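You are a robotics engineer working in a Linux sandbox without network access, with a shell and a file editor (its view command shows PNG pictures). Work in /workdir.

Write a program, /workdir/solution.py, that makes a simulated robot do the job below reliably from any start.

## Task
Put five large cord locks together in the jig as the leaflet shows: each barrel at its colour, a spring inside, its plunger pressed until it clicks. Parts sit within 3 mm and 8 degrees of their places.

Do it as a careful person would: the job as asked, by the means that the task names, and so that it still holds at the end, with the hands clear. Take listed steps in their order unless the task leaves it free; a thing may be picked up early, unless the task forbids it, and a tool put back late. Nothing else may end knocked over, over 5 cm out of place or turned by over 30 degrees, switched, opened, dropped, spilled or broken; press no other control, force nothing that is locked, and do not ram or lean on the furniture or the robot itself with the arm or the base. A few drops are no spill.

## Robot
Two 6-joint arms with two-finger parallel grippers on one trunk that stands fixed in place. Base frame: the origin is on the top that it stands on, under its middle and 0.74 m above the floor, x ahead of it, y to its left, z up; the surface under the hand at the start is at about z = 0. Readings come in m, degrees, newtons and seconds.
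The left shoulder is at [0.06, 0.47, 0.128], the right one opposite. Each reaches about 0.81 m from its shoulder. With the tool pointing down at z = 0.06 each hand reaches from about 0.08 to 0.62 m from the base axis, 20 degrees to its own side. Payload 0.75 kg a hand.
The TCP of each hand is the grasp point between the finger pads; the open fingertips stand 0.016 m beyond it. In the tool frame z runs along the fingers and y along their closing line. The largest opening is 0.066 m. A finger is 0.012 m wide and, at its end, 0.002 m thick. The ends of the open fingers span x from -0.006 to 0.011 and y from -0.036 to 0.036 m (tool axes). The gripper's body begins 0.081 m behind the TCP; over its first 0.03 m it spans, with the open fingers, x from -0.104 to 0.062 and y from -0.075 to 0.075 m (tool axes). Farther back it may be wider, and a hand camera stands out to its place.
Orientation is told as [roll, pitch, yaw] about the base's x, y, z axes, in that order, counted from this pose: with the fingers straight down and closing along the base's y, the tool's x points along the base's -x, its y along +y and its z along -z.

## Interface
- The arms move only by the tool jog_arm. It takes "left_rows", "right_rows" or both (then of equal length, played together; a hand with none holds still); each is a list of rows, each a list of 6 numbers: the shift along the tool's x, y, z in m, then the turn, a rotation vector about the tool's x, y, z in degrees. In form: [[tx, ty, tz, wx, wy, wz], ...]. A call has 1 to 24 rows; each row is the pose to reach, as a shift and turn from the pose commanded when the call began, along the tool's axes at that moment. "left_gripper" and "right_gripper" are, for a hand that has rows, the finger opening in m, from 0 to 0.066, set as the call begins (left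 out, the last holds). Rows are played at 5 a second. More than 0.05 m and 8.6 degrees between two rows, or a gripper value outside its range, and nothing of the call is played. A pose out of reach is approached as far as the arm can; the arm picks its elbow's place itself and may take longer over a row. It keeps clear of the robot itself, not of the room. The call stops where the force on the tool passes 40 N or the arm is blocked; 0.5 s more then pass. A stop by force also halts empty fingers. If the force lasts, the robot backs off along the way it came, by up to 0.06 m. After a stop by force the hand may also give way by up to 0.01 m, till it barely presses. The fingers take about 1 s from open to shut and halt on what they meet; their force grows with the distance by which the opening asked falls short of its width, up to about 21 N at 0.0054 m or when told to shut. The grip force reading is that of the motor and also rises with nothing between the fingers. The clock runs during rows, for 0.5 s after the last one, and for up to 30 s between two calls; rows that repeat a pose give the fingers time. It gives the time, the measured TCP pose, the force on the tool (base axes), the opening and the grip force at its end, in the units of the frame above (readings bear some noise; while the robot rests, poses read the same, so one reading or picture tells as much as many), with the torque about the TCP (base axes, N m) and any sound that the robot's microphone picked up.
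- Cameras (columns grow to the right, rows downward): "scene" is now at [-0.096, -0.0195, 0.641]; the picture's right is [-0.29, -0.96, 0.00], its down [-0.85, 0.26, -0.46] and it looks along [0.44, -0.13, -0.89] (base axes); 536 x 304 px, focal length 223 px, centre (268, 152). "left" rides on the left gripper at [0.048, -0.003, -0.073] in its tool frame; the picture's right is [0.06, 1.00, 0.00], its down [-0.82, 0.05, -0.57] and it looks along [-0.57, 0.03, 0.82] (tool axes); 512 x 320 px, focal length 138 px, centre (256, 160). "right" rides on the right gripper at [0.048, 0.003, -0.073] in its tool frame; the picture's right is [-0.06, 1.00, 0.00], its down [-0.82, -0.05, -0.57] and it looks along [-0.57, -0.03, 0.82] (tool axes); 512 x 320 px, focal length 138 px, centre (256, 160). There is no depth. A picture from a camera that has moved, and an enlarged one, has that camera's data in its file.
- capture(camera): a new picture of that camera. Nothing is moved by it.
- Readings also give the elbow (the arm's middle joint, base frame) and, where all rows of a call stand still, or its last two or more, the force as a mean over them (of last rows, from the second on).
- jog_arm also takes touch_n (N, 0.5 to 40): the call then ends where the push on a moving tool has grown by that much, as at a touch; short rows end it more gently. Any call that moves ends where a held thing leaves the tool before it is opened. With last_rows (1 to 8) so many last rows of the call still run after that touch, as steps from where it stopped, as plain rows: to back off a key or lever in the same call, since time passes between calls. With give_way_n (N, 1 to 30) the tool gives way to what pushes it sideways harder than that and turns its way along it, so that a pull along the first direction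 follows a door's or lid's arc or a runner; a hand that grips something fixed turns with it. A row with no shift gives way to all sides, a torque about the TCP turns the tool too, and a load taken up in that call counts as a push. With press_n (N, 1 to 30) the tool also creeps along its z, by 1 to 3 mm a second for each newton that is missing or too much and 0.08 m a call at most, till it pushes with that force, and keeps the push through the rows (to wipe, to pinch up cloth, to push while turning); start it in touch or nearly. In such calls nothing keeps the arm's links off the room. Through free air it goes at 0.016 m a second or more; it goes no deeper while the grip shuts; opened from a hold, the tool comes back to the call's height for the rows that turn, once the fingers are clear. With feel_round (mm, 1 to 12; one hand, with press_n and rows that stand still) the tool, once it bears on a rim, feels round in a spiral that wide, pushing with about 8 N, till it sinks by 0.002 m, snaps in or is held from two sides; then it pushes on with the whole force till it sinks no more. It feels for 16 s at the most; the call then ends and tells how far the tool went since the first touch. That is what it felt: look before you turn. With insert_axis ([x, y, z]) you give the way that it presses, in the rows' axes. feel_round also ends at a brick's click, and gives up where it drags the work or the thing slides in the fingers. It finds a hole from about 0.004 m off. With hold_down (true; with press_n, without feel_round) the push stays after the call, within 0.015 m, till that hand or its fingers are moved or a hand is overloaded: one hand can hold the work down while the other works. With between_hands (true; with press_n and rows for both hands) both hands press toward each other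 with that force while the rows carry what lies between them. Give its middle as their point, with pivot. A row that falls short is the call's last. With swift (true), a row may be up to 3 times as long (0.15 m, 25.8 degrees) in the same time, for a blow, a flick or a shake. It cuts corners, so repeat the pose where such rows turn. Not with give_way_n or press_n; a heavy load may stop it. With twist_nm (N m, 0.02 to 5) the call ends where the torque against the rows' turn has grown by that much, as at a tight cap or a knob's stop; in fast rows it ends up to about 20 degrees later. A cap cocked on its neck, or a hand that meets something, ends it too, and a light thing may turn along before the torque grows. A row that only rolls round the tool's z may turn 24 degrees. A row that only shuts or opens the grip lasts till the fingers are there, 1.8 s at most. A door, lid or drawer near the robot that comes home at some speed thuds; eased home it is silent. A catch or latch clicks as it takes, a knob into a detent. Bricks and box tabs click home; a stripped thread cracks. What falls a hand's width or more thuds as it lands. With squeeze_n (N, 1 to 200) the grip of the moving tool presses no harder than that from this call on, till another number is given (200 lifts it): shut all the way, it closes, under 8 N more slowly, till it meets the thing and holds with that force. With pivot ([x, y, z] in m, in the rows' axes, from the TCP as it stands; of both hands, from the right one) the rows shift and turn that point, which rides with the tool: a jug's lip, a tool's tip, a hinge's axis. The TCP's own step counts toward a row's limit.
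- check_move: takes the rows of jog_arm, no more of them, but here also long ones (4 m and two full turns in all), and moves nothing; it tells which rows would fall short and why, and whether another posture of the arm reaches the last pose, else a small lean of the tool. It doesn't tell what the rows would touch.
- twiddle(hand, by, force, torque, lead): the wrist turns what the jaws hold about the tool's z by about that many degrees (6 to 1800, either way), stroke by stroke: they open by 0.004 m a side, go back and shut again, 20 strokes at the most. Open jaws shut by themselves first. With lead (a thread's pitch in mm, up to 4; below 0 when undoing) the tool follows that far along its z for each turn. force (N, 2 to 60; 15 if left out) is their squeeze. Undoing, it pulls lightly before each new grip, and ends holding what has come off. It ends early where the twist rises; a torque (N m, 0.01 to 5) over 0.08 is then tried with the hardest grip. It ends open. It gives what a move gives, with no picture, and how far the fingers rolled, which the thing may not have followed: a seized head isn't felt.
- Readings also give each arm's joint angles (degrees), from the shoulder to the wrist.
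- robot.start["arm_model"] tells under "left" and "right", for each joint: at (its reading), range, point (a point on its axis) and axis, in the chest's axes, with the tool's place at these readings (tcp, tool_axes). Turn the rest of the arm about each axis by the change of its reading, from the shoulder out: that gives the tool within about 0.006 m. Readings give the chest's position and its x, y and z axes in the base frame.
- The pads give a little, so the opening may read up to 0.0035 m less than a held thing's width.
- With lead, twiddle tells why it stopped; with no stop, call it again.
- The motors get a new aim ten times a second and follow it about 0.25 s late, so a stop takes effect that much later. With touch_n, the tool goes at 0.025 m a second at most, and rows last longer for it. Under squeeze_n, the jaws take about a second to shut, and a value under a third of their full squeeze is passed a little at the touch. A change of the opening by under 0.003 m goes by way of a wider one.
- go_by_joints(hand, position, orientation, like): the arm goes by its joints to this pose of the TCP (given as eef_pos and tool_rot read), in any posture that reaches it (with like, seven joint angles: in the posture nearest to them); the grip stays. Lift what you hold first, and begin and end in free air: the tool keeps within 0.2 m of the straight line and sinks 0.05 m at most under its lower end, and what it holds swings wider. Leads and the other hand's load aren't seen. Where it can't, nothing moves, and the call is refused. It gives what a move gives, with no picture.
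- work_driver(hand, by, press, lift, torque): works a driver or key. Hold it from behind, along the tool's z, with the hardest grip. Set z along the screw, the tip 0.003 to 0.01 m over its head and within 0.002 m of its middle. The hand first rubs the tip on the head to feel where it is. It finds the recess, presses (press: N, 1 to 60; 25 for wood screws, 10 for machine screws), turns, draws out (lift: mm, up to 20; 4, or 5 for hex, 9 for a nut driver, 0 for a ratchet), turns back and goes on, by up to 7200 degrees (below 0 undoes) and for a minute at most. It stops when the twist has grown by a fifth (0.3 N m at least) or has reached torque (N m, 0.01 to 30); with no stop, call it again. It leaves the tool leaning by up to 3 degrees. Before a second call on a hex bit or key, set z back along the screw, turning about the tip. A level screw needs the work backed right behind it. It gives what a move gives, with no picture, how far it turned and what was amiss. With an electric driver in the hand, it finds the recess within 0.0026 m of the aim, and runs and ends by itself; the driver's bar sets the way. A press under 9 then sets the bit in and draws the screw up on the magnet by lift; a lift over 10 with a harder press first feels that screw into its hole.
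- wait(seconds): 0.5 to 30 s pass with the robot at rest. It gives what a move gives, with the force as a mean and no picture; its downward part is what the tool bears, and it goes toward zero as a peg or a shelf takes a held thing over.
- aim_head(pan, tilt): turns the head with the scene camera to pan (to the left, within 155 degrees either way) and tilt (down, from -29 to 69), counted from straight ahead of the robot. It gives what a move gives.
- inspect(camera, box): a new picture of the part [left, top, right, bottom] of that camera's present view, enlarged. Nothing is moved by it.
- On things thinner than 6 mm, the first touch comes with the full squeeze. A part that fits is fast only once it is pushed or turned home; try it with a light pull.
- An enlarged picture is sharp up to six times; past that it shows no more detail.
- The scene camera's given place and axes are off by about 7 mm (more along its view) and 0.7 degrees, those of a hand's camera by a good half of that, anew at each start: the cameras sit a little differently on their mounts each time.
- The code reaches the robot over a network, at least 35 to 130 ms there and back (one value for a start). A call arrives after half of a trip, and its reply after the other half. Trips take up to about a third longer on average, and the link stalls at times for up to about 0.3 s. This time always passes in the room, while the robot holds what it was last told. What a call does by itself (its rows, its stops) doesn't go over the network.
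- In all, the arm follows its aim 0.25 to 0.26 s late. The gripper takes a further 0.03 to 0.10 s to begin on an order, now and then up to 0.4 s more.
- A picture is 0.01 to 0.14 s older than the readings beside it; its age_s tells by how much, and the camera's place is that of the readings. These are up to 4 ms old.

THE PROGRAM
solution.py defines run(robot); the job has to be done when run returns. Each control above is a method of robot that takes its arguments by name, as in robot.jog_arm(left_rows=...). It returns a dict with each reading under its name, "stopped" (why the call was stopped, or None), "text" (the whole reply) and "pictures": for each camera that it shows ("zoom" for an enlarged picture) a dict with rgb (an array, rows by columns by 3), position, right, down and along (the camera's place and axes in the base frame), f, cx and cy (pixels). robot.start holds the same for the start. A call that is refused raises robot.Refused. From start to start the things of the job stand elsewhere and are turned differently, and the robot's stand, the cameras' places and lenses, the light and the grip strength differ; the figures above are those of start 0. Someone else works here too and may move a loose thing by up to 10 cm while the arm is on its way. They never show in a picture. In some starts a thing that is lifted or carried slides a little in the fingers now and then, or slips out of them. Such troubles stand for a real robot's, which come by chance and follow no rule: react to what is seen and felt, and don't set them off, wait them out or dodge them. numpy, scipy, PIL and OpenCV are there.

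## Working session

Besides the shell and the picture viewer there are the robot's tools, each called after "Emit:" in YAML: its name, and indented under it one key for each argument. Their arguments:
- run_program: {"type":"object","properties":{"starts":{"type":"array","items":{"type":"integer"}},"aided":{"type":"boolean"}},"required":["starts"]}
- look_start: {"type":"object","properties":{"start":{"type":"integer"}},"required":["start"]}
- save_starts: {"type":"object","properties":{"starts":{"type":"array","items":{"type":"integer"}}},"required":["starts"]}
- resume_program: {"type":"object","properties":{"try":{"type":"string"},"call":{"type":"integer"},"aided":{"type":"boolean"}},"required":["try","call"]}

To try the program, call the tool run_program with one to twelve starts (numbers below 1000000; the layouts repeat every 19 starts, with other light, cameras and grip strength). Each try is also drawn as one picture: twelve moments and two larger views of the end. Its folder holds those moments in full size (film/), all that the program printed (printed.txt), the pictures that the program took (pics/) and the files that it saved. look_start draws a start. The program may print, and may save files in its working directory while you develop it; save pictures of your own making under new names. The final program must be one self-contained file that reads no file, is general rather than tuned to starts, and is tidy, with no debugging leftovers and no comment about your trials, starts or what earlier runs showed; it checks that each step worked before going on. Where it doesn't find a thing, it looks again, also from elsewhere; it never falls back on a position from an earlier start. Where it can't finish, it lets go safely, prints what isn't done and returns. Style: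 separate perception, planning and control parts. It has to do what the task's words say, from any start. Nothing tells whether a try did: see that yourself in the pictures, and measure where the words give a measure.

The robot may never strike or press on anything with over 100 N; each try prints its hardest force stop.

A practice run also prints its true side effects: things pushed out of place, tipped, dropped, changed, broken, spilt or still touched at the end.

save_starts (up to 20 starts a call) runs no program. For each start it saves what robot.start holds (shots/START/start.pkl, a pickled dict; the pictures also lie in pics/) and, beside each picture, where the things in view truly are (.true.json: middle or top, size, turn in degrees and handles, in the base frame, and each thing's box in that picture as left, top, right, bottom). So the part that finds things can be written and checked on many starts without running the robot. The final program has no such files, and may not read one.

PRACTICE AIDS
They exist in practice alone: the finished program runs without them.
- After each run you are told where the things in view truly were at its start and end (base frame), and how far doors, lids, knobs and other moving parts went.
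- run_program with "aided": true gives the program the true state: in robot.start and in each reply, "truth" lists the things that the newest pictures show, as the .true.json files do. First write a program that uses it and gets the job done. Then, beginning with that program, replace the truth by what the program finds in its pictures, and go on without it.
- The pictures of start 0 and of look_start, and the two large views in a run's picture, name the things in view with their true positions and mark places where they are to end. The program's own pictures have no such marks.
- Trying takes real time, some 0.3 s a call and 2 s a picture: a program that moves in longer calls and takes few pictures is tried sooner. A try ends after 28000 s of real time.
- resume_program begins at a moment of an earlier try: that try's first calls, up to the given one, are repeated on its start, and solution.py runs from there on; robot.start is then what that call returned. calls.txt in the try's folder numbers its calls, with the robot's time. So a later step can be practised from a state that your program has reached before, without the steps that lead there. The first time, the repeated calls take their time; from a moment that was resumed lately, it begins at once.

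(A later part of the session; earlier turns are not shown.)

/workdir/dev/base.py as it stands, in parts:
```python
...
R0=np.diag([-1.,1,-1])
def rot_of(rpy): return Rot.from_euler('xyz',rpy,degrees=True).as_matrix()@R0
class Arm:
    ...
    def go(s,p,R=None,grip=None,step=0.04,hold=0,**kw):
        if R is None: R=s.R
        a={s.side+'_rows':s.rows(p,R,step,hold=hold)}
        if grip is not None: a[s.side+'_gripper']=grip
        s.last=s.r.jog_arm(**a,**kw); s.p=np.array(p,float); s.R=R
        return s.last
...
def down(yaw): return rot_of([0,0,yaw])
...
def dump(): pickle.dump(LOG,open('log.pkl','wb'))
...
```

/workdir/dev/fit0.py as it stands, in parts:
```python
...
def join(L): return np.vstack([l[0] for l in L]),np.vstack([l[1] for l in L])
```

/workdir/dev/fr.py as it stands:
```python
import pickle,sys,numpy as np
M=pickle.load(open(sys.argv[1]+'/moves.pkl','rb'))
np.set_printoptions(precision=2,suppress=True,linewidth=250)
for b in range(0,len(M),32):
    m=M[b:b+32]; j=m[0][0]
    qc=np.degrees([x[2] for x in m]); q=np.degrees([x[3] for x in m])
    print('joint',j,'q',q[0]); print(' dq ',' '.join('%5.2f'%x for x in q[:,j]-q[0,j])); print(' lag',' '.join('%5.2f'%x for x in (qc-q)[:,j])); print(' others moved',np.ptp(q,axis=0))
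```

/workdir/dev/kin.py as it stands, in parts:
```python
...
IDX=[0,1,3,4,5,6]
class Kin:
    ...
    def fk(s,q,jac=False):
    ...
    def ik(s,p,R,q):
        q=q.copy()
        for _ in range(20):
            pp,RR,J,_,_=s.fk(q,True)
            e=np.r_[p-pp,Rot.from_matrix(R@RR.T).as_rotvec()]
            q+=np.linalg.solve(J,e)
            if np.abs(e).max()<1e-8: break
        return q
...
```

```bash
cd /workdir; for d in runs/008*; do python3 dev/fr.py $d; done
```

```text
joint 0 q [ 59.58  43.56  45.31  -0.03  92.56 -30.56]
 dq   0.00  0.01  0.01  0.18  0.18  0.18  0.19  0.19  0.20  0.16  0.16  0.06 -0.00 -0.08 -0.08 -0.10 -0.25 -0.72 -0.72 -0.72 -0.72 -0.71 -0.64 -0.61 -0.55 -0.44 -0.39 -0.35 -0.30 -0.19 -0.63 -0.63
 lag  0.14  0.19  0.24  0.14  0.20  0.13  0.07  0.01 -0.06 -0.08 -0.14 -0.11 -0.10 -0.09 -0.15 -0.18 -0.10 -0.11 -0.04  0.02  0.08  0.13  0.11  0.14  0.15  0.09  0.11  0.13  0.13  0.09 -0.01 -0.01
 others moved [0.92 0.4  1.83 0.2  1.44 0.44]
joint 1 q [ 58.96  44.69  45.12   0.03  92.48 -30.77]
 dq   0.00  0.01  0.84  0.94  0.98  0.99  0.92  0.99  0.96  0.98  0.95  0.84  0.95  0.79  0.81  0.78  0.05 -1.57 -1.70 -1.58 -1.65 -1.63 -1.67 -1.67 -1.65 -1.56 -1.58 -0.93 -0.85 -0.89 -0.79 -0.88
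 lag -0.34 -0.15 -0.78 -0.68 -0.52 -0.73 -0.86 -1.13 -1.30 -1.52 -1.69 -1.78 -2.09 -2.13 -2.35 -2.52 -1.99 -1.97 -1.64 -1.56 -1.29 -1.11 -0.86 -0.67 -0.49 -0.38 -0.16 -0.61 -0.49 -0.25 -2.15 -2.06
 others moved [0.09 2.69 1.05 0.29 1.1  0.15]
joint 2 q [ 58.9   43.8   46.39   0.02  92.32 -30.73]
 dq   0.00  0.35  0.76  1.34  1.28  1.24  1.24  0.39  0.56  0.53  0.46 -0.35 -0.27 -0.23 -0.97 -1.48 -1.40 -2.97 -2.70 -2.45 -1.72 -1.21 -1.22 -1.16 -1.20 -0.61 -0.61 -0.63 -0.16 -0.18 -1.66 -1.94
 lag  0.18  0.03 -0.18 -0.56 -0.30 -0.46 -0.66 -0.01 -0.38 -0.54 -0.68 -0.07 -0.35 -0.59 -0.05  0.26 -0.02 -0.05 -0.12 -0.16 -0.70 -1.01 -0.80 -0.66 -0.42 -0.80 -0.61 -0.39 -0.66 -0.44 -0.76 -0.47
 others moved [0.09 0.67 4.32 0.39 1.14 0.16]
joint 3 q [ 58.89  43.11  44.43   1.33  92.38 -30.91]
 dq   0.00 -0.00  0.36  0.72  0.72  0.72  0.67  0.67  0.63  0.21  0.21 -0.14 -0.69 -0.69 -0.69 -0.98 -1.06 -2.85 -2.85 -2.71 -2.71 -2.71 -2.15 -1.81 -1.81 -1.81 -1.24 -1.24 -1.06 -1.10 -2.25 -2.25
 lag  0.24  0.44  0.28  0.12  0.32  0.12 -0.02 -0.23 -0.39 -0.16 -0.36 -0.22  0.13 -0.07 -0.27 -0.18 -0.29 -0.11  0.09  0.16  0.36  0.56  0.19  0.05  0.25  0.45  0.08  0.28  0.31  0.54 -0.11 -0.11
 others moved [0.12 0.43 0.55 3.57 0.48 0.28]
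joint 4 q [ 58.84  42.72  44.35  -0.97  93.57 -30.87]
 dq   0.00  0.01 -0.02  0.14  0.19  0.16  0.21  0.30  0.28  0.15 -0.52 -0.52 -0.54 -0.90 -0.77 -0.67 -1.20 -2.30 -2.44 -2.54 -1.93 -1.82 -1.84 -1.85 -1.67 -1.52 -1.50 -1.47 -1.10 -1.08 -1.88 -1.98
 lag -0.06  0.08  0.26  0.25  0.35  0.23  0.03 -0.21 -0.33 -0.36  0.16  0.01 -0.11  0.09 -0.18 -0.44 -0.06 -0.16  0.14  0.38 -0.08 -0.04  0.13  0.29  0.26  0.26  0.39  0.51  0.29  0.42 -0.13 -0.03
 others moved [0.09 0.23 0.51 0.34 2.83 0.3 ]
joint 5 q [ 58.9   42.68  44.24  -1.21  91.76 -29.69]
 dq   0.00 -0.01  0.45  0.45  0.43  0.43  0.43  0.42  0.02  0.02  0.02 -0.18 -0.69 -0.68 -0.68 -0.69 -1.10 -2.42 -2.39 -1.98 -1.98 -1.98 -1.98 -1.63 -1.62 -1.21 -1.20 -1.20 -0.82 -0.83 -1.73 -1.71
 lag  0.08  0.24 -0.08  0.08  0.25  0.10 -0.05 -0.19  0.06 -0.09 -0.24 -0.19  0.16  0.01 -0.14 -0.28 -0.02  0.10  0.21 -0.04  0.11  0.26  0.41  0.21  0.34  0.08  0.22  0.38  0.14  0.31 -0.14 -0.16
 others moved [0.08 0.23 1.16 0.34 1.06 2.87]
joint 0 q [ 49.52  -6.07 123.59  -0.1   63.66 -40.77]
 dq   0.00  0.00  0.02  0.19  0.16  0.16  0.17  0.17  0.17  0.13  0.13  0.05  0.03  0.03 -0.10 -0.12 -0.23 -0.64 -0.65 -0.65 -0.65 -0.65 -0.66 -0.65 -0.50 -0.37 -0.35 -0.20 -0.15 -0.16 -0.28 -0.30
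 lag  0.19  0.24  0.29  0.17  0.27  0.21  0.13  0.07  0.01 -0.00 -0.07 -0.04 -0.09 -0.15 -0.07 -0.12 -0.07 -0.14 -0.07 -0.01  0.05  0.11  0.19  0.23  0.15  0.07  0.12  0.02  0.03  0.11 -0.31 -0.29
 others moved [0.85 0.4  0.45 0.17 0.52 0.62]
joint 1 q [ 49.09  -5.42 123.9   -0.03  63.54 -40.73]
 dq   0.00  0.02  0.42  0.51  0.95  0.98  0.95  0.95  0.94  0.95  0.77  0.43  0.42  0.09  0.08 -0.24 -0.32 -2.18 -2.20 -2.22 -2.22 -2.23 -1.94 -1.93 -1.90 -1.62 -1.35 -1.35 -0.93 -0.86 -1.52 -1.61
 lag -0.09  0.09 -0.11  0.01 -0.23 -0.46 -0.63 -0.84 -1.03 -1.23 -1.26 -1.11 -1.30 -1.17 -1.36 -1.24 -1.37 -1.10 -0.89 -0.66 -0.47 -0.26 -0.35 -0.16  0.01 -0.06 -0.14  0.06 -0.15 -0.03 -1.17 -1.08
 others moved [0.27 3.2  0.19 0.21 0.45 0.52]
joint 2 q [ 49.02  -7.21 125.29   0.01  63.44 -40.73]
 dq   0.00  0.05  0.30  0.34  0.65  0.66  0.64  0.60  0.57  0.37  0.17 -0.09 -0.35 -0.41 -0.56 -0.79 -0.93 -2.33 -2.41 -2.45 -2.41 -2.40 -2.12 -2.03 -1.88 -1.60 -1.51 -1.16 -1.17 -0.78 -1.69 -1.88
 lag -0.19 -0.04 -0.09  0.08 -0.03 -0.25 -0.43 -0.59 -0.76 -0.76 -0.76 -0.70 -0.64 -0.78 -0.82 -0.80 -0.85 -1.06 -0.78 -0.54 -0.38 -0.19 -0.27 -0.16 -0.11 -0.18 -0.07 -0.23 -0.02 -0.21 -1.09 -0.91
 others moved [0.22 0.34 3.11 0.2  0.25 0.36]
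joint 3 q [ 48.95  -7.54 123.43   1.17  63.49 -40.62]
 dq   0.00  0.47  0.47  0.71  1.03  0.94  0.94  0.85  0.54  0.54  0.07  0.07 -0.33 -0.51 -0.51 -0.98 -0.97 -2.62 -2.62 -2.55 -2.55 -2.55 -1.99 -1.99 -1.44 -1.44 -1.29 -1.38 -0.82 -0.82 -2.00 -2.00
 lag  0.39  0.13  0.33  0.29  0.17  0.05 -0.15 -0.26 -0.15 -0.35 -0.07 -0.28 -0.08 -0.10 -0.30 -0.03 -0.23 -0.18  0.01  0.14  0.34  0.54  0.19  0.39  0.04  0.23  0.28  0.57  0.21  0.41 -0.21 -0.21
 others moved [0.16 0.18 0.46 3.65 0.26 0.45]
joint 4 q [ 48.96  -7.69 122.99  -0.98  64.65 -40.67]
 dq   0.00  0.02  0.02  0.96  0.99  0.93  0.44  0.44  0.44  0.44 -0.01 -0.01 -0.27 -0.27 -0.69 -0.69 -0.77 -2.31 -2.18 -2.16 -1.91 -1.74 -1.74 -1.72 -0.88 -0.86 -0.86 -0.86 -0.78 -0.80 -1.56 -1.60
 lag  0.18  0.31  0.46 -0.33 -0.20 -0.30  0.04 -0.11 -0.26 -0.41 -0.11 -0.26 -0.15 -0.30 -0.02 -0.17 -0.25  0.09  0.11  0.24  0.14  0.12  0.27  0.40 -0.29 -0.16 -0.01  0.14  0.21  0.39 -0.21 -0.17
 others moved [0.23 0.14 0.16 0.32 3.29 0.58]
joint 5 q [ 48.96  -7.73 122.88  -0.94  62.91 -39.76]
 dq   0.00 -0.00  0.50  0.49  0.49  0.49  0.49  0.49  0.35  0.35  0.35  0.04 -0.06 -0.48 -0.49 -0.90 -0.90 -2.08 -2.08 -2.08 -1.69 -1.69 -1.69 -1.09 -1.09 -1.08 -0.59 -0.59 -0.59 -0.59 -1.32 -1.22
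 lag  0.16  0.31 -0.05  0.12  0.27  0.12 -0.03 -0.18 -0.20 -0.35 -0.50 -0.33 -0.38 -0.12 -0.25  0.00 -0.15 -0.16 -0.01  0.14 -0.10  0.05  0.20 -0.25 -0.10  0.04 -0.31 -0.16 -0.01  0.14 -0.48 -0.57
 others moved [0.09 0.12 0.15 0.25 0.15 2.59]
joint 0 q [ 59.58  43.5   45.14   0.02  92.7  -30.66]
 dq   0.00  0.01  0.04  0.10  0.13  0.15  0.15  0.15  0.15  0.15  0.14  0.11  0.04  0.01 -0.04 -0.11 -0.18 -0.79 -0.79 -0.79 -0.79 -0.78 -0.77 -0.72 -0.67 -0.52 -0.52 -0.55 -0.47 -0.40 -0.55 -0.57
 lag  0.13  0.18  0.21  0.21  0.24  0.16  0.10  0.04 -0.02 -0.08 -0.13 -0.16 -0.15 -0.18 -0.19 -0.18 -0.18 -0.05  0.02  0.08  0.13  0.19  0.24  0.25  0.26  0.17  0.23  0.31  0.30  0.29 -0.10 -0.08
 others moved [0.94 0.27 0.6  0.1  0.51 0.34]
joint 1 q [ 59.    44.6   45.59  -0.02  92.18 -30.92]
 dq   0.00  0.17  0.43  0.52  0.74  0.70  0.80  0.76  0.75  0.75  0.81  0.81  0.81  0.75  0.58  0.51  0.56 -1.42 -1.52 -1.59 -1.52 -1.50 -1.50 -1.52 -1.50 -1.60 -1.17 -1.21 -0.88 -0.88 -0.89 -0.92
 lag -0.28 -0.25 -0.31 -0.20 -0.22 -0.38 -0.68 -0.84 -1.02 -1.22 -1.49 -1.69 -1.89 -2.03 -2.06 -2.18 -2.43 -2.06 -1.76 -1.49 -1.36 -1.17 -0.98 -0.76 -0.57 -0.27 -0.51 -0.27 -0.40 -0.19 -1.99 -1.95
 others moved [0.07 2.42 0.65 0.21 0.83 0.11]
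joint 2 q [ 58.94  43.52  47.09  -0.08  92.07 -30.89]
 dq   0.00  0.25  0.24  0.25  0.63  0.73  0.13  0.01 -0.13 -0.17 -0.68 -0.65 -0.60 -1.36 -1.30 -1.41 -1.63 -3.43 -3.34 -2.61 -2.84 -2.36 -2.37 -2.23 -2.01 -1.36 -1.48 -1.31 -1.30 -1.39 -1.80 -2.13
 lag -0.48 -0.53 -0.31 -0.13 -0.30 -0.60 -0.20 -0.29 -0.34 -0.51 -0.20 -0.42 -0.68 -0.12 -0.38 -0.46 -0.45 -0.25 -0.13 -0.67 -0.24 -0.51 -0.31 -0.24 -0.27 -0.72 -0.39 -0.36 -0.18  0.12 -1.27 -0.94
 others moved [0.06 0.43 4.15 0.18 0.86 0.08]
joint 3 q [ 58.93  43.14  44.41   1.37  92.5  -30.87]
 dq   0.00  0.27  0.24  0.48  0.48  0.48  0.48  0.48  0.34  0.34  0.12 -0.10 -0.38 -0.60 -0.82 -1.05 -1.18 -2.66 -2.66 -2.71 -2.71 -2.71 -2.03 -1.98 -1.98 -1.44 -1.49 -1.49 -0.96 -1.00 -2.23 -2.28
 lag  0.21  0.14  0.37  0.33  0.53  0.33  0.13 -0.07 -0.13 -0.33 -0.31 -0.29 -0.21 -0.19 -0.17 -0.14 -0.21 -0.33 -0.13  0.12  0.32  0.52  0.04  0.19  0.39  0.05  0.30  0.50  0.17  0.41 -0.16 -0.11
 others moved [0.03 0.44 0.68 3.19 0.53 0.08]
joint 4 q [ 58.92  42.75  44.12  -0.96  93.77 -30.89]
 dq   0.00  0.01  0.08  0.12  0.42  0.60 -0.08  0.06  0.16  0.16 -0.16 -0.29 -0.29 -0.65 -0.65 -1.30 -1.30 -2.88 -2.90 -2.43 -2.39 -2.36 -1.89 -1.85 -1.82 -1.29 -1.28 -1.49 -1.18 -1.16 -1.89 -1.98
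 lag -0.27 -0.13 -0.05  0.06 -0.08 -0.41  0.11 -0.17 -0.43 -0.58 -0.40 -0.42 -0.57 -0.37 -0.52 -0.02 -0.16  0.22  0.38  0.06  0.17  0.29 -0.03  0.08  0.20 -0.18 -0.03  0.32  0.16  0.29 -0.33 -0.24
 others moved [0.08 0.12 0.72 0.27 3.5  0.08]
joint 5 q [ 58.93  42.81  44.2   -1.11  91.72 -29.75]
 dq   0.00  0.00  0.01  0.31  0.31  0.31  0.31  0.32  0.32 -0.08 -0.08 -0.08 -0.09 -0.51 -0.51 -0.85 -0.85 -2.25 -2.25 -2.24 -2.02 -2.02 -1.74 -1.74 -1.74 -1.46 -1.48 -1.03 -1.03 -0.72 -1.52 -1.52
 lag  0.13  0.28  0.43  0.27  0.42  0.27  0.12 -0.04 -0.19  0.06 -0.09 -0.24 -0.38 -0.11 -0.26 -0.07 -0.22 -0.02  0.13  0.28  0.20  0.35  0.22  0.37  0.52  0.39  0.56  0.26  0.41  0.25 -0.30 -0.30
 others moved [0.1  0.21 0.94 0.22 0.83 2.57]
joint 0 q [ 49.63  -6.1  123.56  -0.17  63.79 -40.83]
 dq   0.00  0.01  0.03  0.03  0.03  0.03  0.05  0.05  0.08  0.08  0.09  0.08  0.08 -0.11 -0.11 -0.19 -0.19 -0.79 -0.79 -0.80 -0.77 -0.77 -0.77 -0.77 -0.77 -0.82 -0.64 -0.64 -0.62 -0.57 -0.74 -0.80
 lag  0.05  0.10  0.14  0.20  0.26  0.20  0.12  0.06 -0.03 -0.09 -0.16 -0.21 -0.27 -0.14 -0.20 -0.18 -0.24 -0.12 -0.06  0.01  0.04  0.10  0.16  0.22  0.28  0.39  0.28  0.34  0.37  0.39  0.01  0.07
 others moved [0.91 0.34 0.3  0.3  0.17 0.53]
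joint 1 q [ 48.87  -5.46 123.8   -0.09  63.76 -40.52]
 dq   0.00  0.42  0.43  0.56  0.98  0.98  1.02  0.99  0.94  0.95  0.69  0.64  0.33  0.32 -0.06 -0.14 -0.51 -2.20 -2.22 -2.22 -2.23 -2.22 -2.22 -1.77 -1.65 -1.52 -1.21 -1.22 -0.93 -0.89 -1.38 -1.49
 lag -0.07 -0.29 -0.10 -0.03 -0.25 -0.45 -0.69 -0.87 -1.01 -1.22 -1.16 -1.31 -1.20 -1.39 -1.21 -1.34 -1.17 -1.07 -0.85 -0.66 -0.44 -0.25 -0.06 -0.30 -0.23 -0.15 -0.26 -0.05 -0.14  0.02 -1.30 -1.19
 others moved [0.14 3.25 0.11 0.35 0.28 0.39]
joint 2 q [ 48.82  -7.17 125.21   0.02  63.62 -40.92]
 dq   0.00  0.13  0.25  0.57  0.68  0.75  0.66  0.74  0.50  0.45  0.24 -0.06 -0.31 -0.35 -0.72 -1.04 -1.06 -2.58 -2.78 -2.75 -2.59 -2.40 -2.23 -1.99 -1.77 -1.45 -1.20 -1.19 -0.90 -0.70 -1.86 -2.02
 lag -0.12 -0.05  0.03 -0.08 -0.00 -0.26 -0.38 -0.65 -0.61 -0.77 -0.76 -0.66 -0.60 -0.76 -0.60 -0.48 -0.66 -0.74 -0.34 -0.16 -0.13 -0.12 -0.09 -0.13 -0.14 -0.26 -0.32 -0.13 -0.22 -0.22 -0.86 -0.69
 others moved [0.21 0.4  3.53 0.31 0.47 0.53]
joint 3 q [ 48.99  -7.56 123.14   1.48  63.63 -40.91]
 dq   0.00 -0.01  0.07  0.07  0.78  0.85  0.85  0.30  0.30 -0.10 -0.17 -0.17 -0.73 -0.72 -1.21 -1.21 -1.68 -2.93 -2.93 -2.93 -2.93 -2.46 -2.46 -2.46 -1.91 -1.44 -1.44 -1.44 -1.05 -1.05 -2.22 -2.22
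 lag  0.09  0.30  0.43  0.63  0.11 -0.16 -0.36 -0.00 -0.20 -0.01 -0.14 -0.34  0.02 -0.18  0.10 -0.10  0.17 -0.18  0.02  0.22  0.42  0.15  0.35  0.56  0.20 -0.07  0.13  0.33  0.14  0.34 -0.29 -0.29
 others moved [0.23 0.12 0.33 3.78 0.17 0.46]
joint 4 q [ 48.93  -7.65 122.85  -0.98  64.75 -41.  ]
 dq   0.00  0.08  0.06  0.06  0.67  0.53  0.45  0.45  0.45  0.13  0.13  0.05  0.01 -0.34 -0.42 -0.41 -0.98 -1.95 -1.93 -2.02 -2.02 -1.81 -1.81 -1.70 -1.70 -1.09 -1.09 -1.09 -1.09 -1.14 -1.93 -1.95
 lag  0.12  0.19  0.36  0.51  0.05  0.04 -0.03 -0.18 -0.33 -0.16 -0.31 -0.38 -0.49 -0.29 -0.36 -0.52 -0.10 -0.33 -0.20  0.04  0.19  0.13  0.28  0.32  0.47  0.01  0.16  0.31  0.46  0.66  0.10  0.12
 others moved [0.16 0.11 0.18 0.43 2.7  0.36]
joint 5 q [ 48.95  -7.71 123.    -1.08  62.91 -39.8 ]
 dq   0.00 -0.02  0.22  0.23  0.23  0.22  0.22  0.22  0.22  0.14  0.14 -0.45 -0.43 -0.45 -0.45 -0.56 -0.67 -1.75 -1.75 -1.75 -1.75 -1.64 -1.63 -1.32 -1.20 -1.31 -1.29 -1.24 -1.19 -1.18 -1.54 -1.63
 lag  0.17  0.34  0.25  0.39  0.54  0.40  0.25  0.10 -0.05 -0.12 -0.26  0.17  0.00 -0.13 -0.28 -0.32 -0.36 -0.48 -0.33 -0.18 -0.03  0.01  0.15 -0.00  0.03  0.28  0.41  0.51  0.61  0.75 -0.24 -0.14
 others moved [0.18 0.12 0.1  0.34 0.41 1.98]
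```

```bash
cd /workdir; (cat dev/base.py; sed -n '/^IDX/,/^if __name/p' dev/kin.py | head -n -1) > dev/basek.py; cp dev/basek.py solution.py; cat >> solution.py <<'EOF'
def run(robot):
    A={'left':Arm(robot,'left'),'right':Arm(robot,'right')}
    M=[]
    np.set_printoptions(precision=2,suppress=True,linewidth=200)
    for s,sg in (('left',1),('right',-1)): A[s].go([0.25,sg*0.42,0.25],R0)
    s='left'; sg=1
    a=A[s]; k=Kin(robot.start,s); rng=np.random.default_rng(0)
    def state(r):
        q=np.radians(np.array(r[s+'_joint angles'])[IDX])
        return k.ik(np.array(r[s+'_eef_pos']),rot_of(r[s+'_tool_rot']),q)
    def play(qs):
        rows=[]
        for q in qs:
            p,R=k.fk(q); rows.append(list(np.r_[a.R.T@(p-a.p),Rot.from_matrix(a.R.T@R).as_rotvec(degrees=True)]))
        r=robot.jog_arm(left_rows=rows); a.p,a.R=p,R
        return r
    p=[0.34,0.0,0.12]
    r=robot.go_by_joints(hand=s,position=p,orientation=[0,0,-90])
    a.p=np.array(p); a.R=down(-90)
    q0=k.ik(a.p,a.R,state(r))
    def rec(name,qc,r): M.append((name,qc.copy(),state(r),np.array(r[s+'_eef_pos'])-k.fk(qc)[0]))
    off=np.radians([1,-2.5,1.5,1.5,1.5,1.5])
    for i in range(10):
        qc=q0+np.radians(rng.uniform(-.2,.2,6))
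        rec('return fast',qc,play([qc+off,qc+off,qc,qc,qc]))
    for i in range(10):
        qc=q0+np.radians(rng.uniform(-.2,.2,6))
        rec('return slow',qc,play([qc+off,qc+off,qc+off]+[qc+off*t for t in (.8,.6,.4,.2,0,0)]))
    amp=np.radians([0.8,2.5,1.5,1.2,1.2,1.2])
    for i in range(10):
        qc=q0+np.radians(rng.uniform(-.2,.2,6))
        rec('dither12',qc,play([qc+amp*(-1)**n*(1-n/12) for n in range(13)]))
    for i in range(10):
        qc=q0+np.radians(rng.uniform(-.2,.2,6))
        rec('dither23',qc,play([qc+amp*(-1)**n*(1-n/23) for n in range(24)]))
    bias=np.radians([0.05,-1.15,-0.35,0.1,0,0.05])
    for j,As in ((0,(.2,.3,.4,.5,.7)),(1,(1,1.3,1.6,2,2.5)),(2,(.4,.6,.8,1,1.4)),(3,(.4,.6,.8,1,1.4)),(4,(.4,.6,.8,1,1.4))):
        for am in As:
            for sgn in (1,1,-1,-1):
                q=state(r); qc=q+bias; qp=qc.copy(); qp[j]+=np.radians(sgn*am)
                r=play([qc,qp,qc,qc]); M.append(('pulse',j,sgn*am,state(r)-q))
    pickle.dump(M,open('moves.pkl','wb'))
EOF
cat > dev/fr.py <<'EOF'
import pickle,sys,numpy as np
M=pickle.load(open(sys.argv[1]+'/moves.pkl','rb'))
np.set_printoptions(precision=2,suppress=True,linewidth=250)
for n in dict.fromkeys(m[0] for m in M if m[0]!='pulse'):
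    m=[x for x in M if x[0]==n][1:]
    lag=np.degrees([x[1]-x[2] for x in m]); e=np.array([x[3] for x in m])*1000
    print(n,'lag',lag.mean(0),'sd',lag.std(0),'pos sd',e.std(0))
for j in range(6):
    m=[x for x in M if x[0]=='pulse' and x[1]==j]
    if m: print(j,' '.join('%.1f:%.2f'%(x[2],np.degrees(x[3][j])) for x in m),'\n   others',np.degrees([x[3] for x in m]).std(0))
EOF
```

```text
(no output)
```

Emit:
run_program:
  starts: [1,5]

```text
start 1: the program crashed; ended at 46 s after 24 calls; force stops 0; side effects: none; picture: runs/009_start1/film.png
truly, at the start (base frame, m): jig base middle [0.34, 0.005, 0.019], turned -90.0 degrees; nest plate middle [0.156, -0.019, 0.007], turned -94.0 degrees; red lock barrel middle [0.261, 0.274, 0.016], turned -126.0 degrees; large coil spring middle [0.347, 0.175, 0.008], turned 13.0 degrees; yellow lock barrel middle [0.208, 0.136, 0.016], turned 124.0 degrees; green lock barrel middle [0.38, 0.314, 0.016], turned 140.0 degrees; large coil spring middle [0.461, -0.05, 0.008], turned 12.0 degrees; blue lock barrel middle [0.356, 0.213, 0.016], turned -160.0 degrees; large coil spring middle [0.422, 0.013, 0.008], turned -102.0 degrees; white lock barrel middle [0.442, 0.177, 0.016], turned 127.0 degrees; large coil spring middle [0.419, -0.074, 0.008], turned 141.0 degrees; red lock plunger middle [0.417, -0.227, 0.016], turned -150.0 degrees; yellow lock plunger middle [0.381, -0.273, 0.016], turned -41.0 degrees; green lock plunger middle [0.291, -0.255, 0.016], turned 162.0 degrees; blue lock plunger middle [0.275, -0.315, 0.016], turned 94.0 degrees; white lock plunger middle [0.409, -0.148, 0.016], turned -145.0 degrees
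truly, at the end (base frame, m): jig base middle [0.34, 0.005, 0.019], turned -90.0 degrees; nest plate middle [0.156, -0.019, 0.007], turned -94.0 degrees; red lock barrel middle [0.261, 0.274, 0.016], turned -126.0 degrees; yellow lock barrel middle [0.208, 0.136, 0.016], turned 124.0 degrees; green lock barrel middle [0.38, 0.314, 0.016], turned 140.0 degrees; blue lock barrel middle [0.356, 0.213, 0.016], turned -160.0 degrees; large coil spring middle [0.422, 0.013, 0.008], turned -102.0 degrees; white lock barrel middle [0.442, 0.177, 0.016], turned 127.0 degrees; large coil spring middle [0.419, -0.074, 0.008], turned 141.0 degrees; red lock plunger middle [0.417, -0.227, 0.016], turned -150.0 degrees; yellow lock plunger middle [0.381, -0.273, 0.016], turned -41.0 degrees; green lock plunger middle [0.291, -0.255, 0.016], turned 162.0 degrees; blue lock plunger middle [0.275, -0.315, 0.016], turned 94.0 degrees; white lock plunger middle [0.409, -0.148, 0.016], turned -145.0 degrees; leaflet middle [0.597, 0.002, 0.133], turned -90.0 degrees; idler gear middle [0.33, -0.515, 0.005], turned -90.0 degrees
Traceback (most recent call last):
  File "solution.py", line 90, in run
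    rec('dither12',qc,play([qc+amp*(-1)**n*(1-n/12) for n in range(13)]))
                      ~~~~^^^^^^^^^^^^^^^^^^^^^^^^^^^^^^^^^^^^^^^^^^^^^^
  File "solution.py", line 73, in play
    r=robot.jog_arm(left_rows=rows); a.p,a.R=p,R
Refused: row 2 steps farther than a row can; nothing moved

start 5: the program crashed; ended at 46 s after 24 calls; force stops 0; side effects: none; picture: runs/009_start5/film.png
truly, at the start (base frame, m): jig base middle [0.34, 0.055, 0.019], turned -90.0 degrees; nest plate middle [0.148, 0.063, 0.007], turned -86.0 degrees; red lock barrel middle [0.254, 0.278, 0.016], turned -177.0 degrees; yellow lock barrel middle [0.221, 0.145, 0.016], turned 16.0 degrees; large coil spring middle [0.414, 0.117, 0.008], turned 11.0 degrees; green lock barrel middle [0.208, 0.35, 0.016], turned -131.0 degrees; blue lock barrel middle [0.44, 0.182, 0.016], turned -64.0 degrees; white lock barrel middle [0.33, 0.299, 0.016], turned 0.0 degrees; large coil spring middle [0.463, -0.045, 0.008], turned -72.0 degrees; red lock plunger middle [0.377, -0.126, 0.016], turned -54.0 degrees; yellow lock plunger middle [0.32, -0.215, 0.016], turned 155.0 degrees; green lock plunger middle [0.205, -0.141, 0.016], turned -119.0 degrees; blue lock plunger middle [0.136, -0.215, 0.016], turned 81.0 degrees; white lock plunger middle [0.211, -0.088, 0.016], turned 5.0 degrees; leaflet middle [0.605, 0.096, 0.133], turned -90.0 degrees; barrel carton middle [0.65, -0.285, 0.043], turned -86.0 degrees
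truly, at the end (base frame, m): jig base middle [0.34, 0.055, 0.019], turned -90.0 degrees; nest plate middle [0.148, 0.063, 0.007], turned -86.0 degrees; red lock barrel middle [0.254, 0.278, 0.016], turned -177.0 degrees; yellow lock barrel middle [0.221, 0.145, 0.016], turned 16.0 degrees; large coil spring middle [0.414, 0.117, 0.008], turned 11.0 degrees; green lock barrel middle [0.208, 0.35, 0.016], turned -131.0 degrees; large coil spring middle [0.45, 0.119, 0.008], turned 106.0 degrees; blue lock barrel middle [0.44, 0.182, 0.016], turned -64.0 degrees; white lock barrel middle [0.33, 0.299, 0.016], turned 0.0 degrees; large coil spring middle [0.463, -0.045, 0.008], turned -72.0 degrees; red lock plunger middle [0.377, -0.126, 0.016], turned -54.0 degrees; yellow lock plunger middle [0.32, -0.215, 0.016], turned 155.0 degrees; green lock plunger middle [0.205, -0.141, 0.016], turned -119.0 degrees; blue lock plunger middle [0.136, -0.215, 0.016], turned 81.0 degrees; white lock plunger middle [0.211, -0.088, 0.016], turned 5.0 degrees; idler gear middle [0.33, -0.465, 0.005], turned -90.0 degrees
Traceback (most recent call last):
  File "solution.py", line 90, in run
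    rec('dither12',qc,play([qc+amp*(-1)**n*(1-n/12) for n in range(13)]))
                      ~~~~^^^^^^^^^^^^^^^^^^^^^^^^^^^^^^^^^^^^^^^^^^^^^^
  File "solution.py", line 73, in play
    r=robot.jog_arm(left_rows=rows); a.p,a.R=p,R
Refused: row 2 steps farther than a row can; nothing moved
```

```bash
cd /workdir; for d in runs/009*; do python3 dev/fr.py $d; done
```

```text
Traceback (most recent call last):
  File "/workdir/dev/fr.py", line 2, in <module>
    M=pickle.load(open(sys.argv[1]+'/moves.pkl','rb'))
                  ~~~~^^^^^^^^^^^^^^^^^^^^^^^^^^^^^^^
FileNotFoundError: [Errno 2] No such file or directory: 'runs/009_start1/moves.pkl'
Traceback (most recent call last):
  File "/workdir/dev/fr.py", line 2, in <module>
    M=pickle.load(open(sys.argv[1]+'/moves.pkl','rb'))
                  ~~~~^^^^^^^^^^^^^^^^^^^^^^^^^^^^^^^
FileNotFoundError: [Errno 2] No such file or directory: 'runs/009_start5/moves.pkl'
```

```bash
cd /workdir; sed -i 's/amp=np.radians(\[0.8,2.5,1.5,1.2,1.2,1.2\])/amp=np.radians([0.6,2.0,-1.4,1.1,-1.1,1.1])/' solution.py
```

```text
(no output)
```

Emit:
run_program:
  starts: [1,5]

```text
start 1: the program ran to its end; ended at 271 s after 143 calls; force stops 0; side effects: none; picture: runs/010_start1/film.png
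truly, at the start (base frame, m): jig base middle [0.34, 0.005, 0.019], turned -90.0 degrees; nest plate middle [0.156, -0.019, 0.007], turned -94.0 degrees; red lock barrel middle [0.261, 0.274, 0.016], turned -126.0 degrees; large coil spring middle [0.347, 0.175, 0.008], turned 13.0 degrees; yellow lock barrel middle [0.208, 0.136, 0.016], turned 124.0 degrees; green lock barrel middle [0.38, 0.314, 0.016], turned 140.0 degrees; large coil spring middle [0.461, -0.05, 0.008], turned 12.0 degrees; blue lock barrel middle [0.356, 0.213, 0.016], turned -160.0 degrees; large coil spring middle [0.422, 0.013, 0.008], turned -102.0 degrees; white lock barrel middle [0.442, 0.177, 0.016], turned 127.0 degrees; large coil spring middle [0.419, -0.074, 0.008], turned 141.0 degrees; red lock plunger middle [0.417, -0.227, 0.016], turned -150.0 degrees; yellow lock plunger middle [0.381, -0.273, 0.016], turned -41.0 degrees; green lock plunger middle [0.291, -0.255, 0.016], turned 162.0 degrees; blue lock plunger middle [0.275, -0.315, 0.016], turned 94.0 degrees; white lock plunger middle [0.409, -0.148, 0.016], turned -145.0 degrees
truly, at the end (base frame, m): jig base middle [0.34, 0.005, 0.019], turned -90.0 degrees; nest plate middle [0.156, -0.019, 0.007], turned -94.0 degrees; red lock barrel middle [0.261, 0.274, 0.016], turned -126.0 degrees; yellow lock barrel middle [0.208, 0.136, 0.016], turned 124.0 degrees; green lock barrel middle [0.38, 0.314, 0.016], turned 140.0 degrees; blue lock barrel middle [0.356, 0.213, 0.016], turned -160.0 degrees; large coil spring middle [0.422, 0.013, 0.008], turned -102.0 degrees; white lock barrel middle [0.442, 0.177, 0.016], turned 127.0 degrees; large coil spring middle [0.419, -0.074, 0.008], turned 141.0 degrees; red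 lock plunger middle [0.417, -0.227, 0.016], turned -150.0 degrees; yellow lock plunger middle [0.381, -0.273, 0.016], turned -41.0 degrees; green lock plunger middle [0.291, -0.255, 0.016], turned 162.0 degrees; blue lock plunger middle [0.275, -0.315, 0.016], turned 94.0 degrees; white lock plunger middle [0.409, -0.148, 0.016], turned -145.0 degrees; idler gear middle [0.33, -0.515, 0.005], turned -90.0 degrees; leaflet middle [0.597, 0.002, 0.133], turned -90.0 degrees

start 5: the program ran to its end; ended at 267 s after 143 calls; force stops 0; side effects: none; picture: runs/010_start5/film.png
truly, at the start (base frame, m): jig base middle [0.34, 0.055, 0.019], turned -90.0 degrees; nest plate middle [0.148, 0.063, 0.007], turned -86.0 degrees; red lock barrel middle [0.254, 0.278, 0.016], turned -177.0 degrees; yellow lock barrel middle [0.221, 0.145, 0.016], turned 16.0 degrees; large coil spring middle [0.414, 0.117, 0.008], turned 11.0 degrees; green lock barrel middle [0.208, 0.35, 0.016], turned -131.0 degrees; blue lock barrel middle [0.44, 0.182, 0.016], turned -64.0 degrees; white lock barrel middle [0.33, 0.299, 0.016], turned 0.0 degrees; large coil spring middle [0.463, -0.045, 0.008], turned -72.0 degrees; red lock plunger middle [0.377, -0.126, 0.016], turned -54.0 degrees; yellow lock plunger middle [0.32, -0.215, 0.016], turned 155.0 degrees; green lock plunger middle [0.205, -0.141, 0.016], turned -119.0 degrees; blue lock plunger middle [0.136, -0.215, 0.016], turned 81.0 degrees; white lock plunger middle [0.211, -0.088, 0.016], turned 5.0 degrees; leaflet middle [0.605, 0.096, 0.133], turned -90.0 degrees; barrel carton middle [0.65, -0.285, 0.043], turned -86.0 degrees
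truly, at the end (base frame, m): jig base middle [0.34, 0.055, 0.019], turned -90.0 degrees; nest plate middle [0.148, 0.063, 0.007], turned -86.0 degrees; red lock barrel middle [0.254, 0.278, 0.016], turned -177.0 degrees; yellow lock barrel middle [0.221, 0.145, 0.016], turned 16.0 degrees; large coil spring middle [0.414, 0.117, 0.008], turned 11.0 degrees; green lock barrel middle [0.208, 0.35, 0.016], turned -131.0 degrees; large coil spring middle [0.45, 0.119, 0.008], turned 106.0 degrees; blue lock barrel middle [0.44, 0.182, 0.016], turned -64.0 degrees; white lock barrel middle [0.33, 0.299, 0.016], turned 0.0 degrees; large coil spring middle [0.463, -0.045, 0.008], turned -72.0 degrees; red lock plunger middle [0.377, -0.126, 0.016], turned -54.0 degrees; yellow lock plunger middle [0.32, -0.215, 0.016], turned 155.0 degrees; green lock plunger middle [0.205, -0.141, 0.016], turned -119.0 degrees; blue lock plunger middle [0.136, -0.215, 0.016], turned 81.0 degrees; white lock plunger middle [0.211, -0.088, 0.016], turned 5.0 degrees; idler gear middle [0.33, -0.465, 0.005], turned -90.0 degrees
```

```bash
cd /workdir; for d in runs/010*; do python3 dev/fr.py $d; done
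```

```text
return fast lag [ 0.01 -0.74 -0.39 -0.07 -0.28 -0.14] sd [0.08 0.3  0.47 0.09 0.29 0.15] pos sd [0.58 0.81 0.81]
return slow lag [-0.06 -0.44 -0.83 -0.2  -0.04 -0.06] sd [0.08 0.24 0.39 0.07 0.31 0.14] pos sd [0.78 0.58 0.62]
dither12 lag [-0.02 -1.4  -0.46  0.    0.08 -0.04] sd [0.06 0.14 0.4  0.05 0.24 0.11] pos sd [0.59 0.37 1.74]
dither23 lag [-0.03 -1.2  -0.61  0.02  0.08 -0.13] sd [0.06 0.1  0.31 0.07 0.16 0.09] pos sd [0.59 0.57 1.92]
0 0.2:0.07 0.2:0.05 -0.2:0.01 -0.2:0.01 0.3:0.10 0.3:0.11 -0.3:0.00 -0.3:0.02 0.4:0.16 0.4:0.09 -0.4:-0.13 -0.4:-0.07 0.5:0.13 0.5:0.20 -0.5:-0.03 -0.5:-0.10 0.7:0.18 0.7:0.12 -0.7:-0.15 -0.7:-0.11 
   others [0.1  0.19 0.21 0.06 0.2  0.08]
1 1.0:0.03 1.0:-0.05 -1.0:-0.10 -1.0:-0.11 1.3:0.01 1.3:0.02 -1.3:-0.03 -1.3:0.06 1.6:0.32 1.6:0.30 -1.6:-0.05 -1.6:-0.14 2.0:0.72 2.0:0.55 -2.0:-0.57 -2.0:-0.46 2.5:0.78 2.5:0.99 -2.5:-0.62 -2.5:-0.34 
   others [0.02 0.42 0.32 0.06 0.2  0.05]
2 0.4:0.13 0.4:-0.09 -0.4:0.07 -0.4:-0.01 0.6:0.27 0.6:0.03 -0.6:-0.18 -0.6:0.17 0.8:0.18 0.8:-0.01 -0.8:0.07 -0.8:0.43 1.0:0.18 1.0:0.19 -1.0:-0.33 -1.0:-0.17 1.4:0.56 1.4:0.54 -1.4:0.38 -1.4:-0.23 
   others [0.02 0.04 0.24 0.04 0.21 0.05]
3 0.4:0.09 0.4:0.00 -0.4:0.10 -0.4:0.05 0.6:0.14 0.6:0.23 -0.6:0.06 -0.6:-0.09 0.8:0.41 0.8:0.35 -0.8:-0.00 -0.8:-0.22 1.0:0.22 1.0:0.41 -1.0:-0.19 -1.0:-0.21 1.4:0.21 1.4:0.68 -1.4:-0.39 -1.4:0.02 
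   others [0.04 0.05 0.17 0.25 0.17 0.08]
4 0.4:-0.08 0.4:0.21 -0.4:-0.13 -0.4:0.01 0.6:0.12 0.6:0.06 -0.6:-0.46 -0.6:-0.55 0.8:-0.08 0.8:-0.02 -0.8:-0.29 -0.8:-0.22 1.0:0.26 1.0:0.28 -1.0:-0.43 -1.0:-0.30 1.4:0.18 1.4:0.40 -1.4:-0.10 -1.4:-0.50 
   others [0.02 0.05 0.1  0.06 0.27 0.13]
return fast lag [-0.03 -0.3  -1.07 -0.06  0.05 -0.26] sd [0.08 0.15 0.25 0.1  0.24 0.08] pos sd [0.54 0.58 0.36]
return slow lag [-0.13 -0.44 -0.68 -0.12 -0.18 -0.24] sd [0.07 0.2  0.24 0.08 0.19 0.12] pos sd [0.58 0.28 0.7 ]
dither12 lag [-0.02 -1.42 -0.47  0.03  0.03 -0.07] sd [0.04 0.13 0.15 0.08 0.12 0.1 ] pos sd [0.42 0.38 1.53]
dither23 lag [ 0.   -1.36 -0.56  0.01  0.07 -0.09] sd [0.02 0.05 0.31 0.07 0.26 0.1 ] pos sd [0.31 0.32 1.67]
0 0.2:0.05 0.2:-0.02 -0.2:0.01 -0.2:0.00 0.3:0.03 0.3:0.06 -0.3:0.02 -0.3:-0.00 0.4:0.09 0.4:0.03 -0.4:0.02 -0.4:-0.01 0.5:0.23 0.5:0.17 -0.5:-0.07 -0.5:-0.06 0.7:0.26 0.7:0.25 -0.7:-0.14 -0.7:-0.17 
   others [0.11 0.24 0.22 0.03 0.13 0.07]
1 1.0:-0.05 1.0:0.06 -1.0:-0.02 -1.0:0.01 1.3:0.04 1.3:0.26 -1.3:-0.12 -1.3:0.03 1.6:0.25 1.6:0.11 -1.6:-0.03 -1.6:-0.17 2.0:0.53 2.0:0.42 -2.0:-0.21 -2.0:-0.30 2.5:0.71 2.5:0.74 -2.5:-0.91 -2.5:-0.63 
   others [0.02 0.39 0.18 0.04 0.21 0.03]
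2 0.4:-0.03 0.4:0.06 -0.4:-0.25 -0.4:-0.31 0.6:0.29 0.6:0.24 -0.6:0.03 -0.6:0.07 0.8:-0.09 0.8:-0.16 -0.8:-0.17 -0.8:-0.09 1.0:0.48 1.0:0.34 -1.0:-0.29 -1.0:0.17 1.4:0.28 1.4:0.55 -1.4:-0.13 -1.4:-0.11 
   others [0.02 0.07 0.25 0.06 0.16 0.03]
3 0.4:0.27 0.4:0.00 -0.4:0.00 -0.4:0.05 0.6:0.27 0.6:0.25 -0.6:-0.04 -0.6:-0.13 0.8:0.31 0.8:0.09 -0.8:-0.11 -0.8:-0.12 1.0:0.14 1.0:0.31 -1.0:-0.37 -1.0:-0.27 1.4:0.22 1.4:0.45 -1.4:-0.20 -1.4:-0.30 
   others [0.03 0.03 0.13 0.23 0.16 0.06]
4 0.4:-0.02 0.4:-0.08 -0.4:-0.18 -0.4:-0.01 0.6:0.06 0.6:0.12 -0.6:-0.15 -0.6:-0.16 0.8:0.08 0.8:0.12 -0.8:-0.44 -0.8:-0.23 1.0:0.36 1.0:-0.06 -1.0:-0.29 -1.0:0.26 1.4:0.27 1.4:0.53 -1.4:-0.53 -1.4:-0.67 
   others [0.02 0.04 0.14 0.05 0.29 0.03]
```

```bash
cd /workdir; cp dev/basek.py solution.py; cat >> solution.py <<'EOF'
def run(robot):
    A={'left':Arm(robot,'left'),'right':Arm(robot,'right')}
    M=[]
    np.set_printoptions(precision=1,suppress=True,linewidth=200)
    for s,sg in (('left',1),('right',-1)): A[s].go([0.25,sg*0.42,0.25],R0)
    s='left'; sg=1
    a=A[s]; k=Kin(robot.start,s); rng=np.random.default_rng(0)
    def jq(r): return np.radians(np.array(r[s+'_joint angles'])[IDX])
    def play(qs):
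        rows=[]
        for q in qs:
            p,R=k.fk(q); rows.append(list(np.r_[a.R.T@(p-a.p),Rot.from_matrix(a.R.T@R).as_rotvec(degrees=True)]))
        r=robot.jog_arm(left_rows=rows); a.p,a.R=p,R
        return r
    for p0,rpy in (([0.34,0.0,0.1],[0,0,-90]),([0.3,0.15,0.1],[0,0,-90]),([0.34,-0.08,0.1],[0,-20,-90])):
      r=robot.go_by_joints(hand=s,position=p0,orientation=rpy)
      a.p=np.array(p0); a.R=rot_of(rpy)
      for pol in ('retreat','up','plain'):
        corr=np.zeros(3)
        for trial in range(4):
            p=np.array(p0)+rng.uniform(-.004,.004,3); Rt=rot_of(rpy)
            qt=k.ik(p,Rt,jq(r)); J=k.fk(qt,True)[2]
            dn=np.linalg.solve(J,[0,0,-0.012,0,0,0])
            off=-np.sign(dn+1e-6)*np.maximum(np.abs(dn),np.radians([0.8,2.2,1.3,1.2,1.2,0]))
            off[0]=abs(off[0]); off[3]=-np.sign(J[:3,0]@J[:3,3])*abs(off[3]); off[5]=0
            if pol=='up': off=-dn*1.8
            play([k.ik(p+[0,0,0.03],Rt,qt)]*2)
            errs=[]
            for it in range(7):
                qc=k.ik(p+corr,Rt,qt)
                r=play([qc+off,qc+off,qc+off*.5,qc,qc,qc] if pol!='plain' else [qc,qc,qc])
                e=p-np.array(r[s+'_eef_pos']); errs.append(e*1000)
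                if np.linalg.norm(e[:2])<0.0005 and abs(e[2])<0.001: break
                corr+=e*(1 if it==0 and trial==0 else 0.7)
            ds=[]
            for d in (0.004,0.008):
                r2=play([k.ik(p+corr-[0,0,d],Rt,qt)]*2); ds.append((np.array(r2[s+'_eef_pos'])-np.array(r[s+'_eef_pos']))*1000)
            print(p0,pol,' '.join(str(e) for e in errs),'| desc',*ds)
EOF
```

```text
(no output)
```

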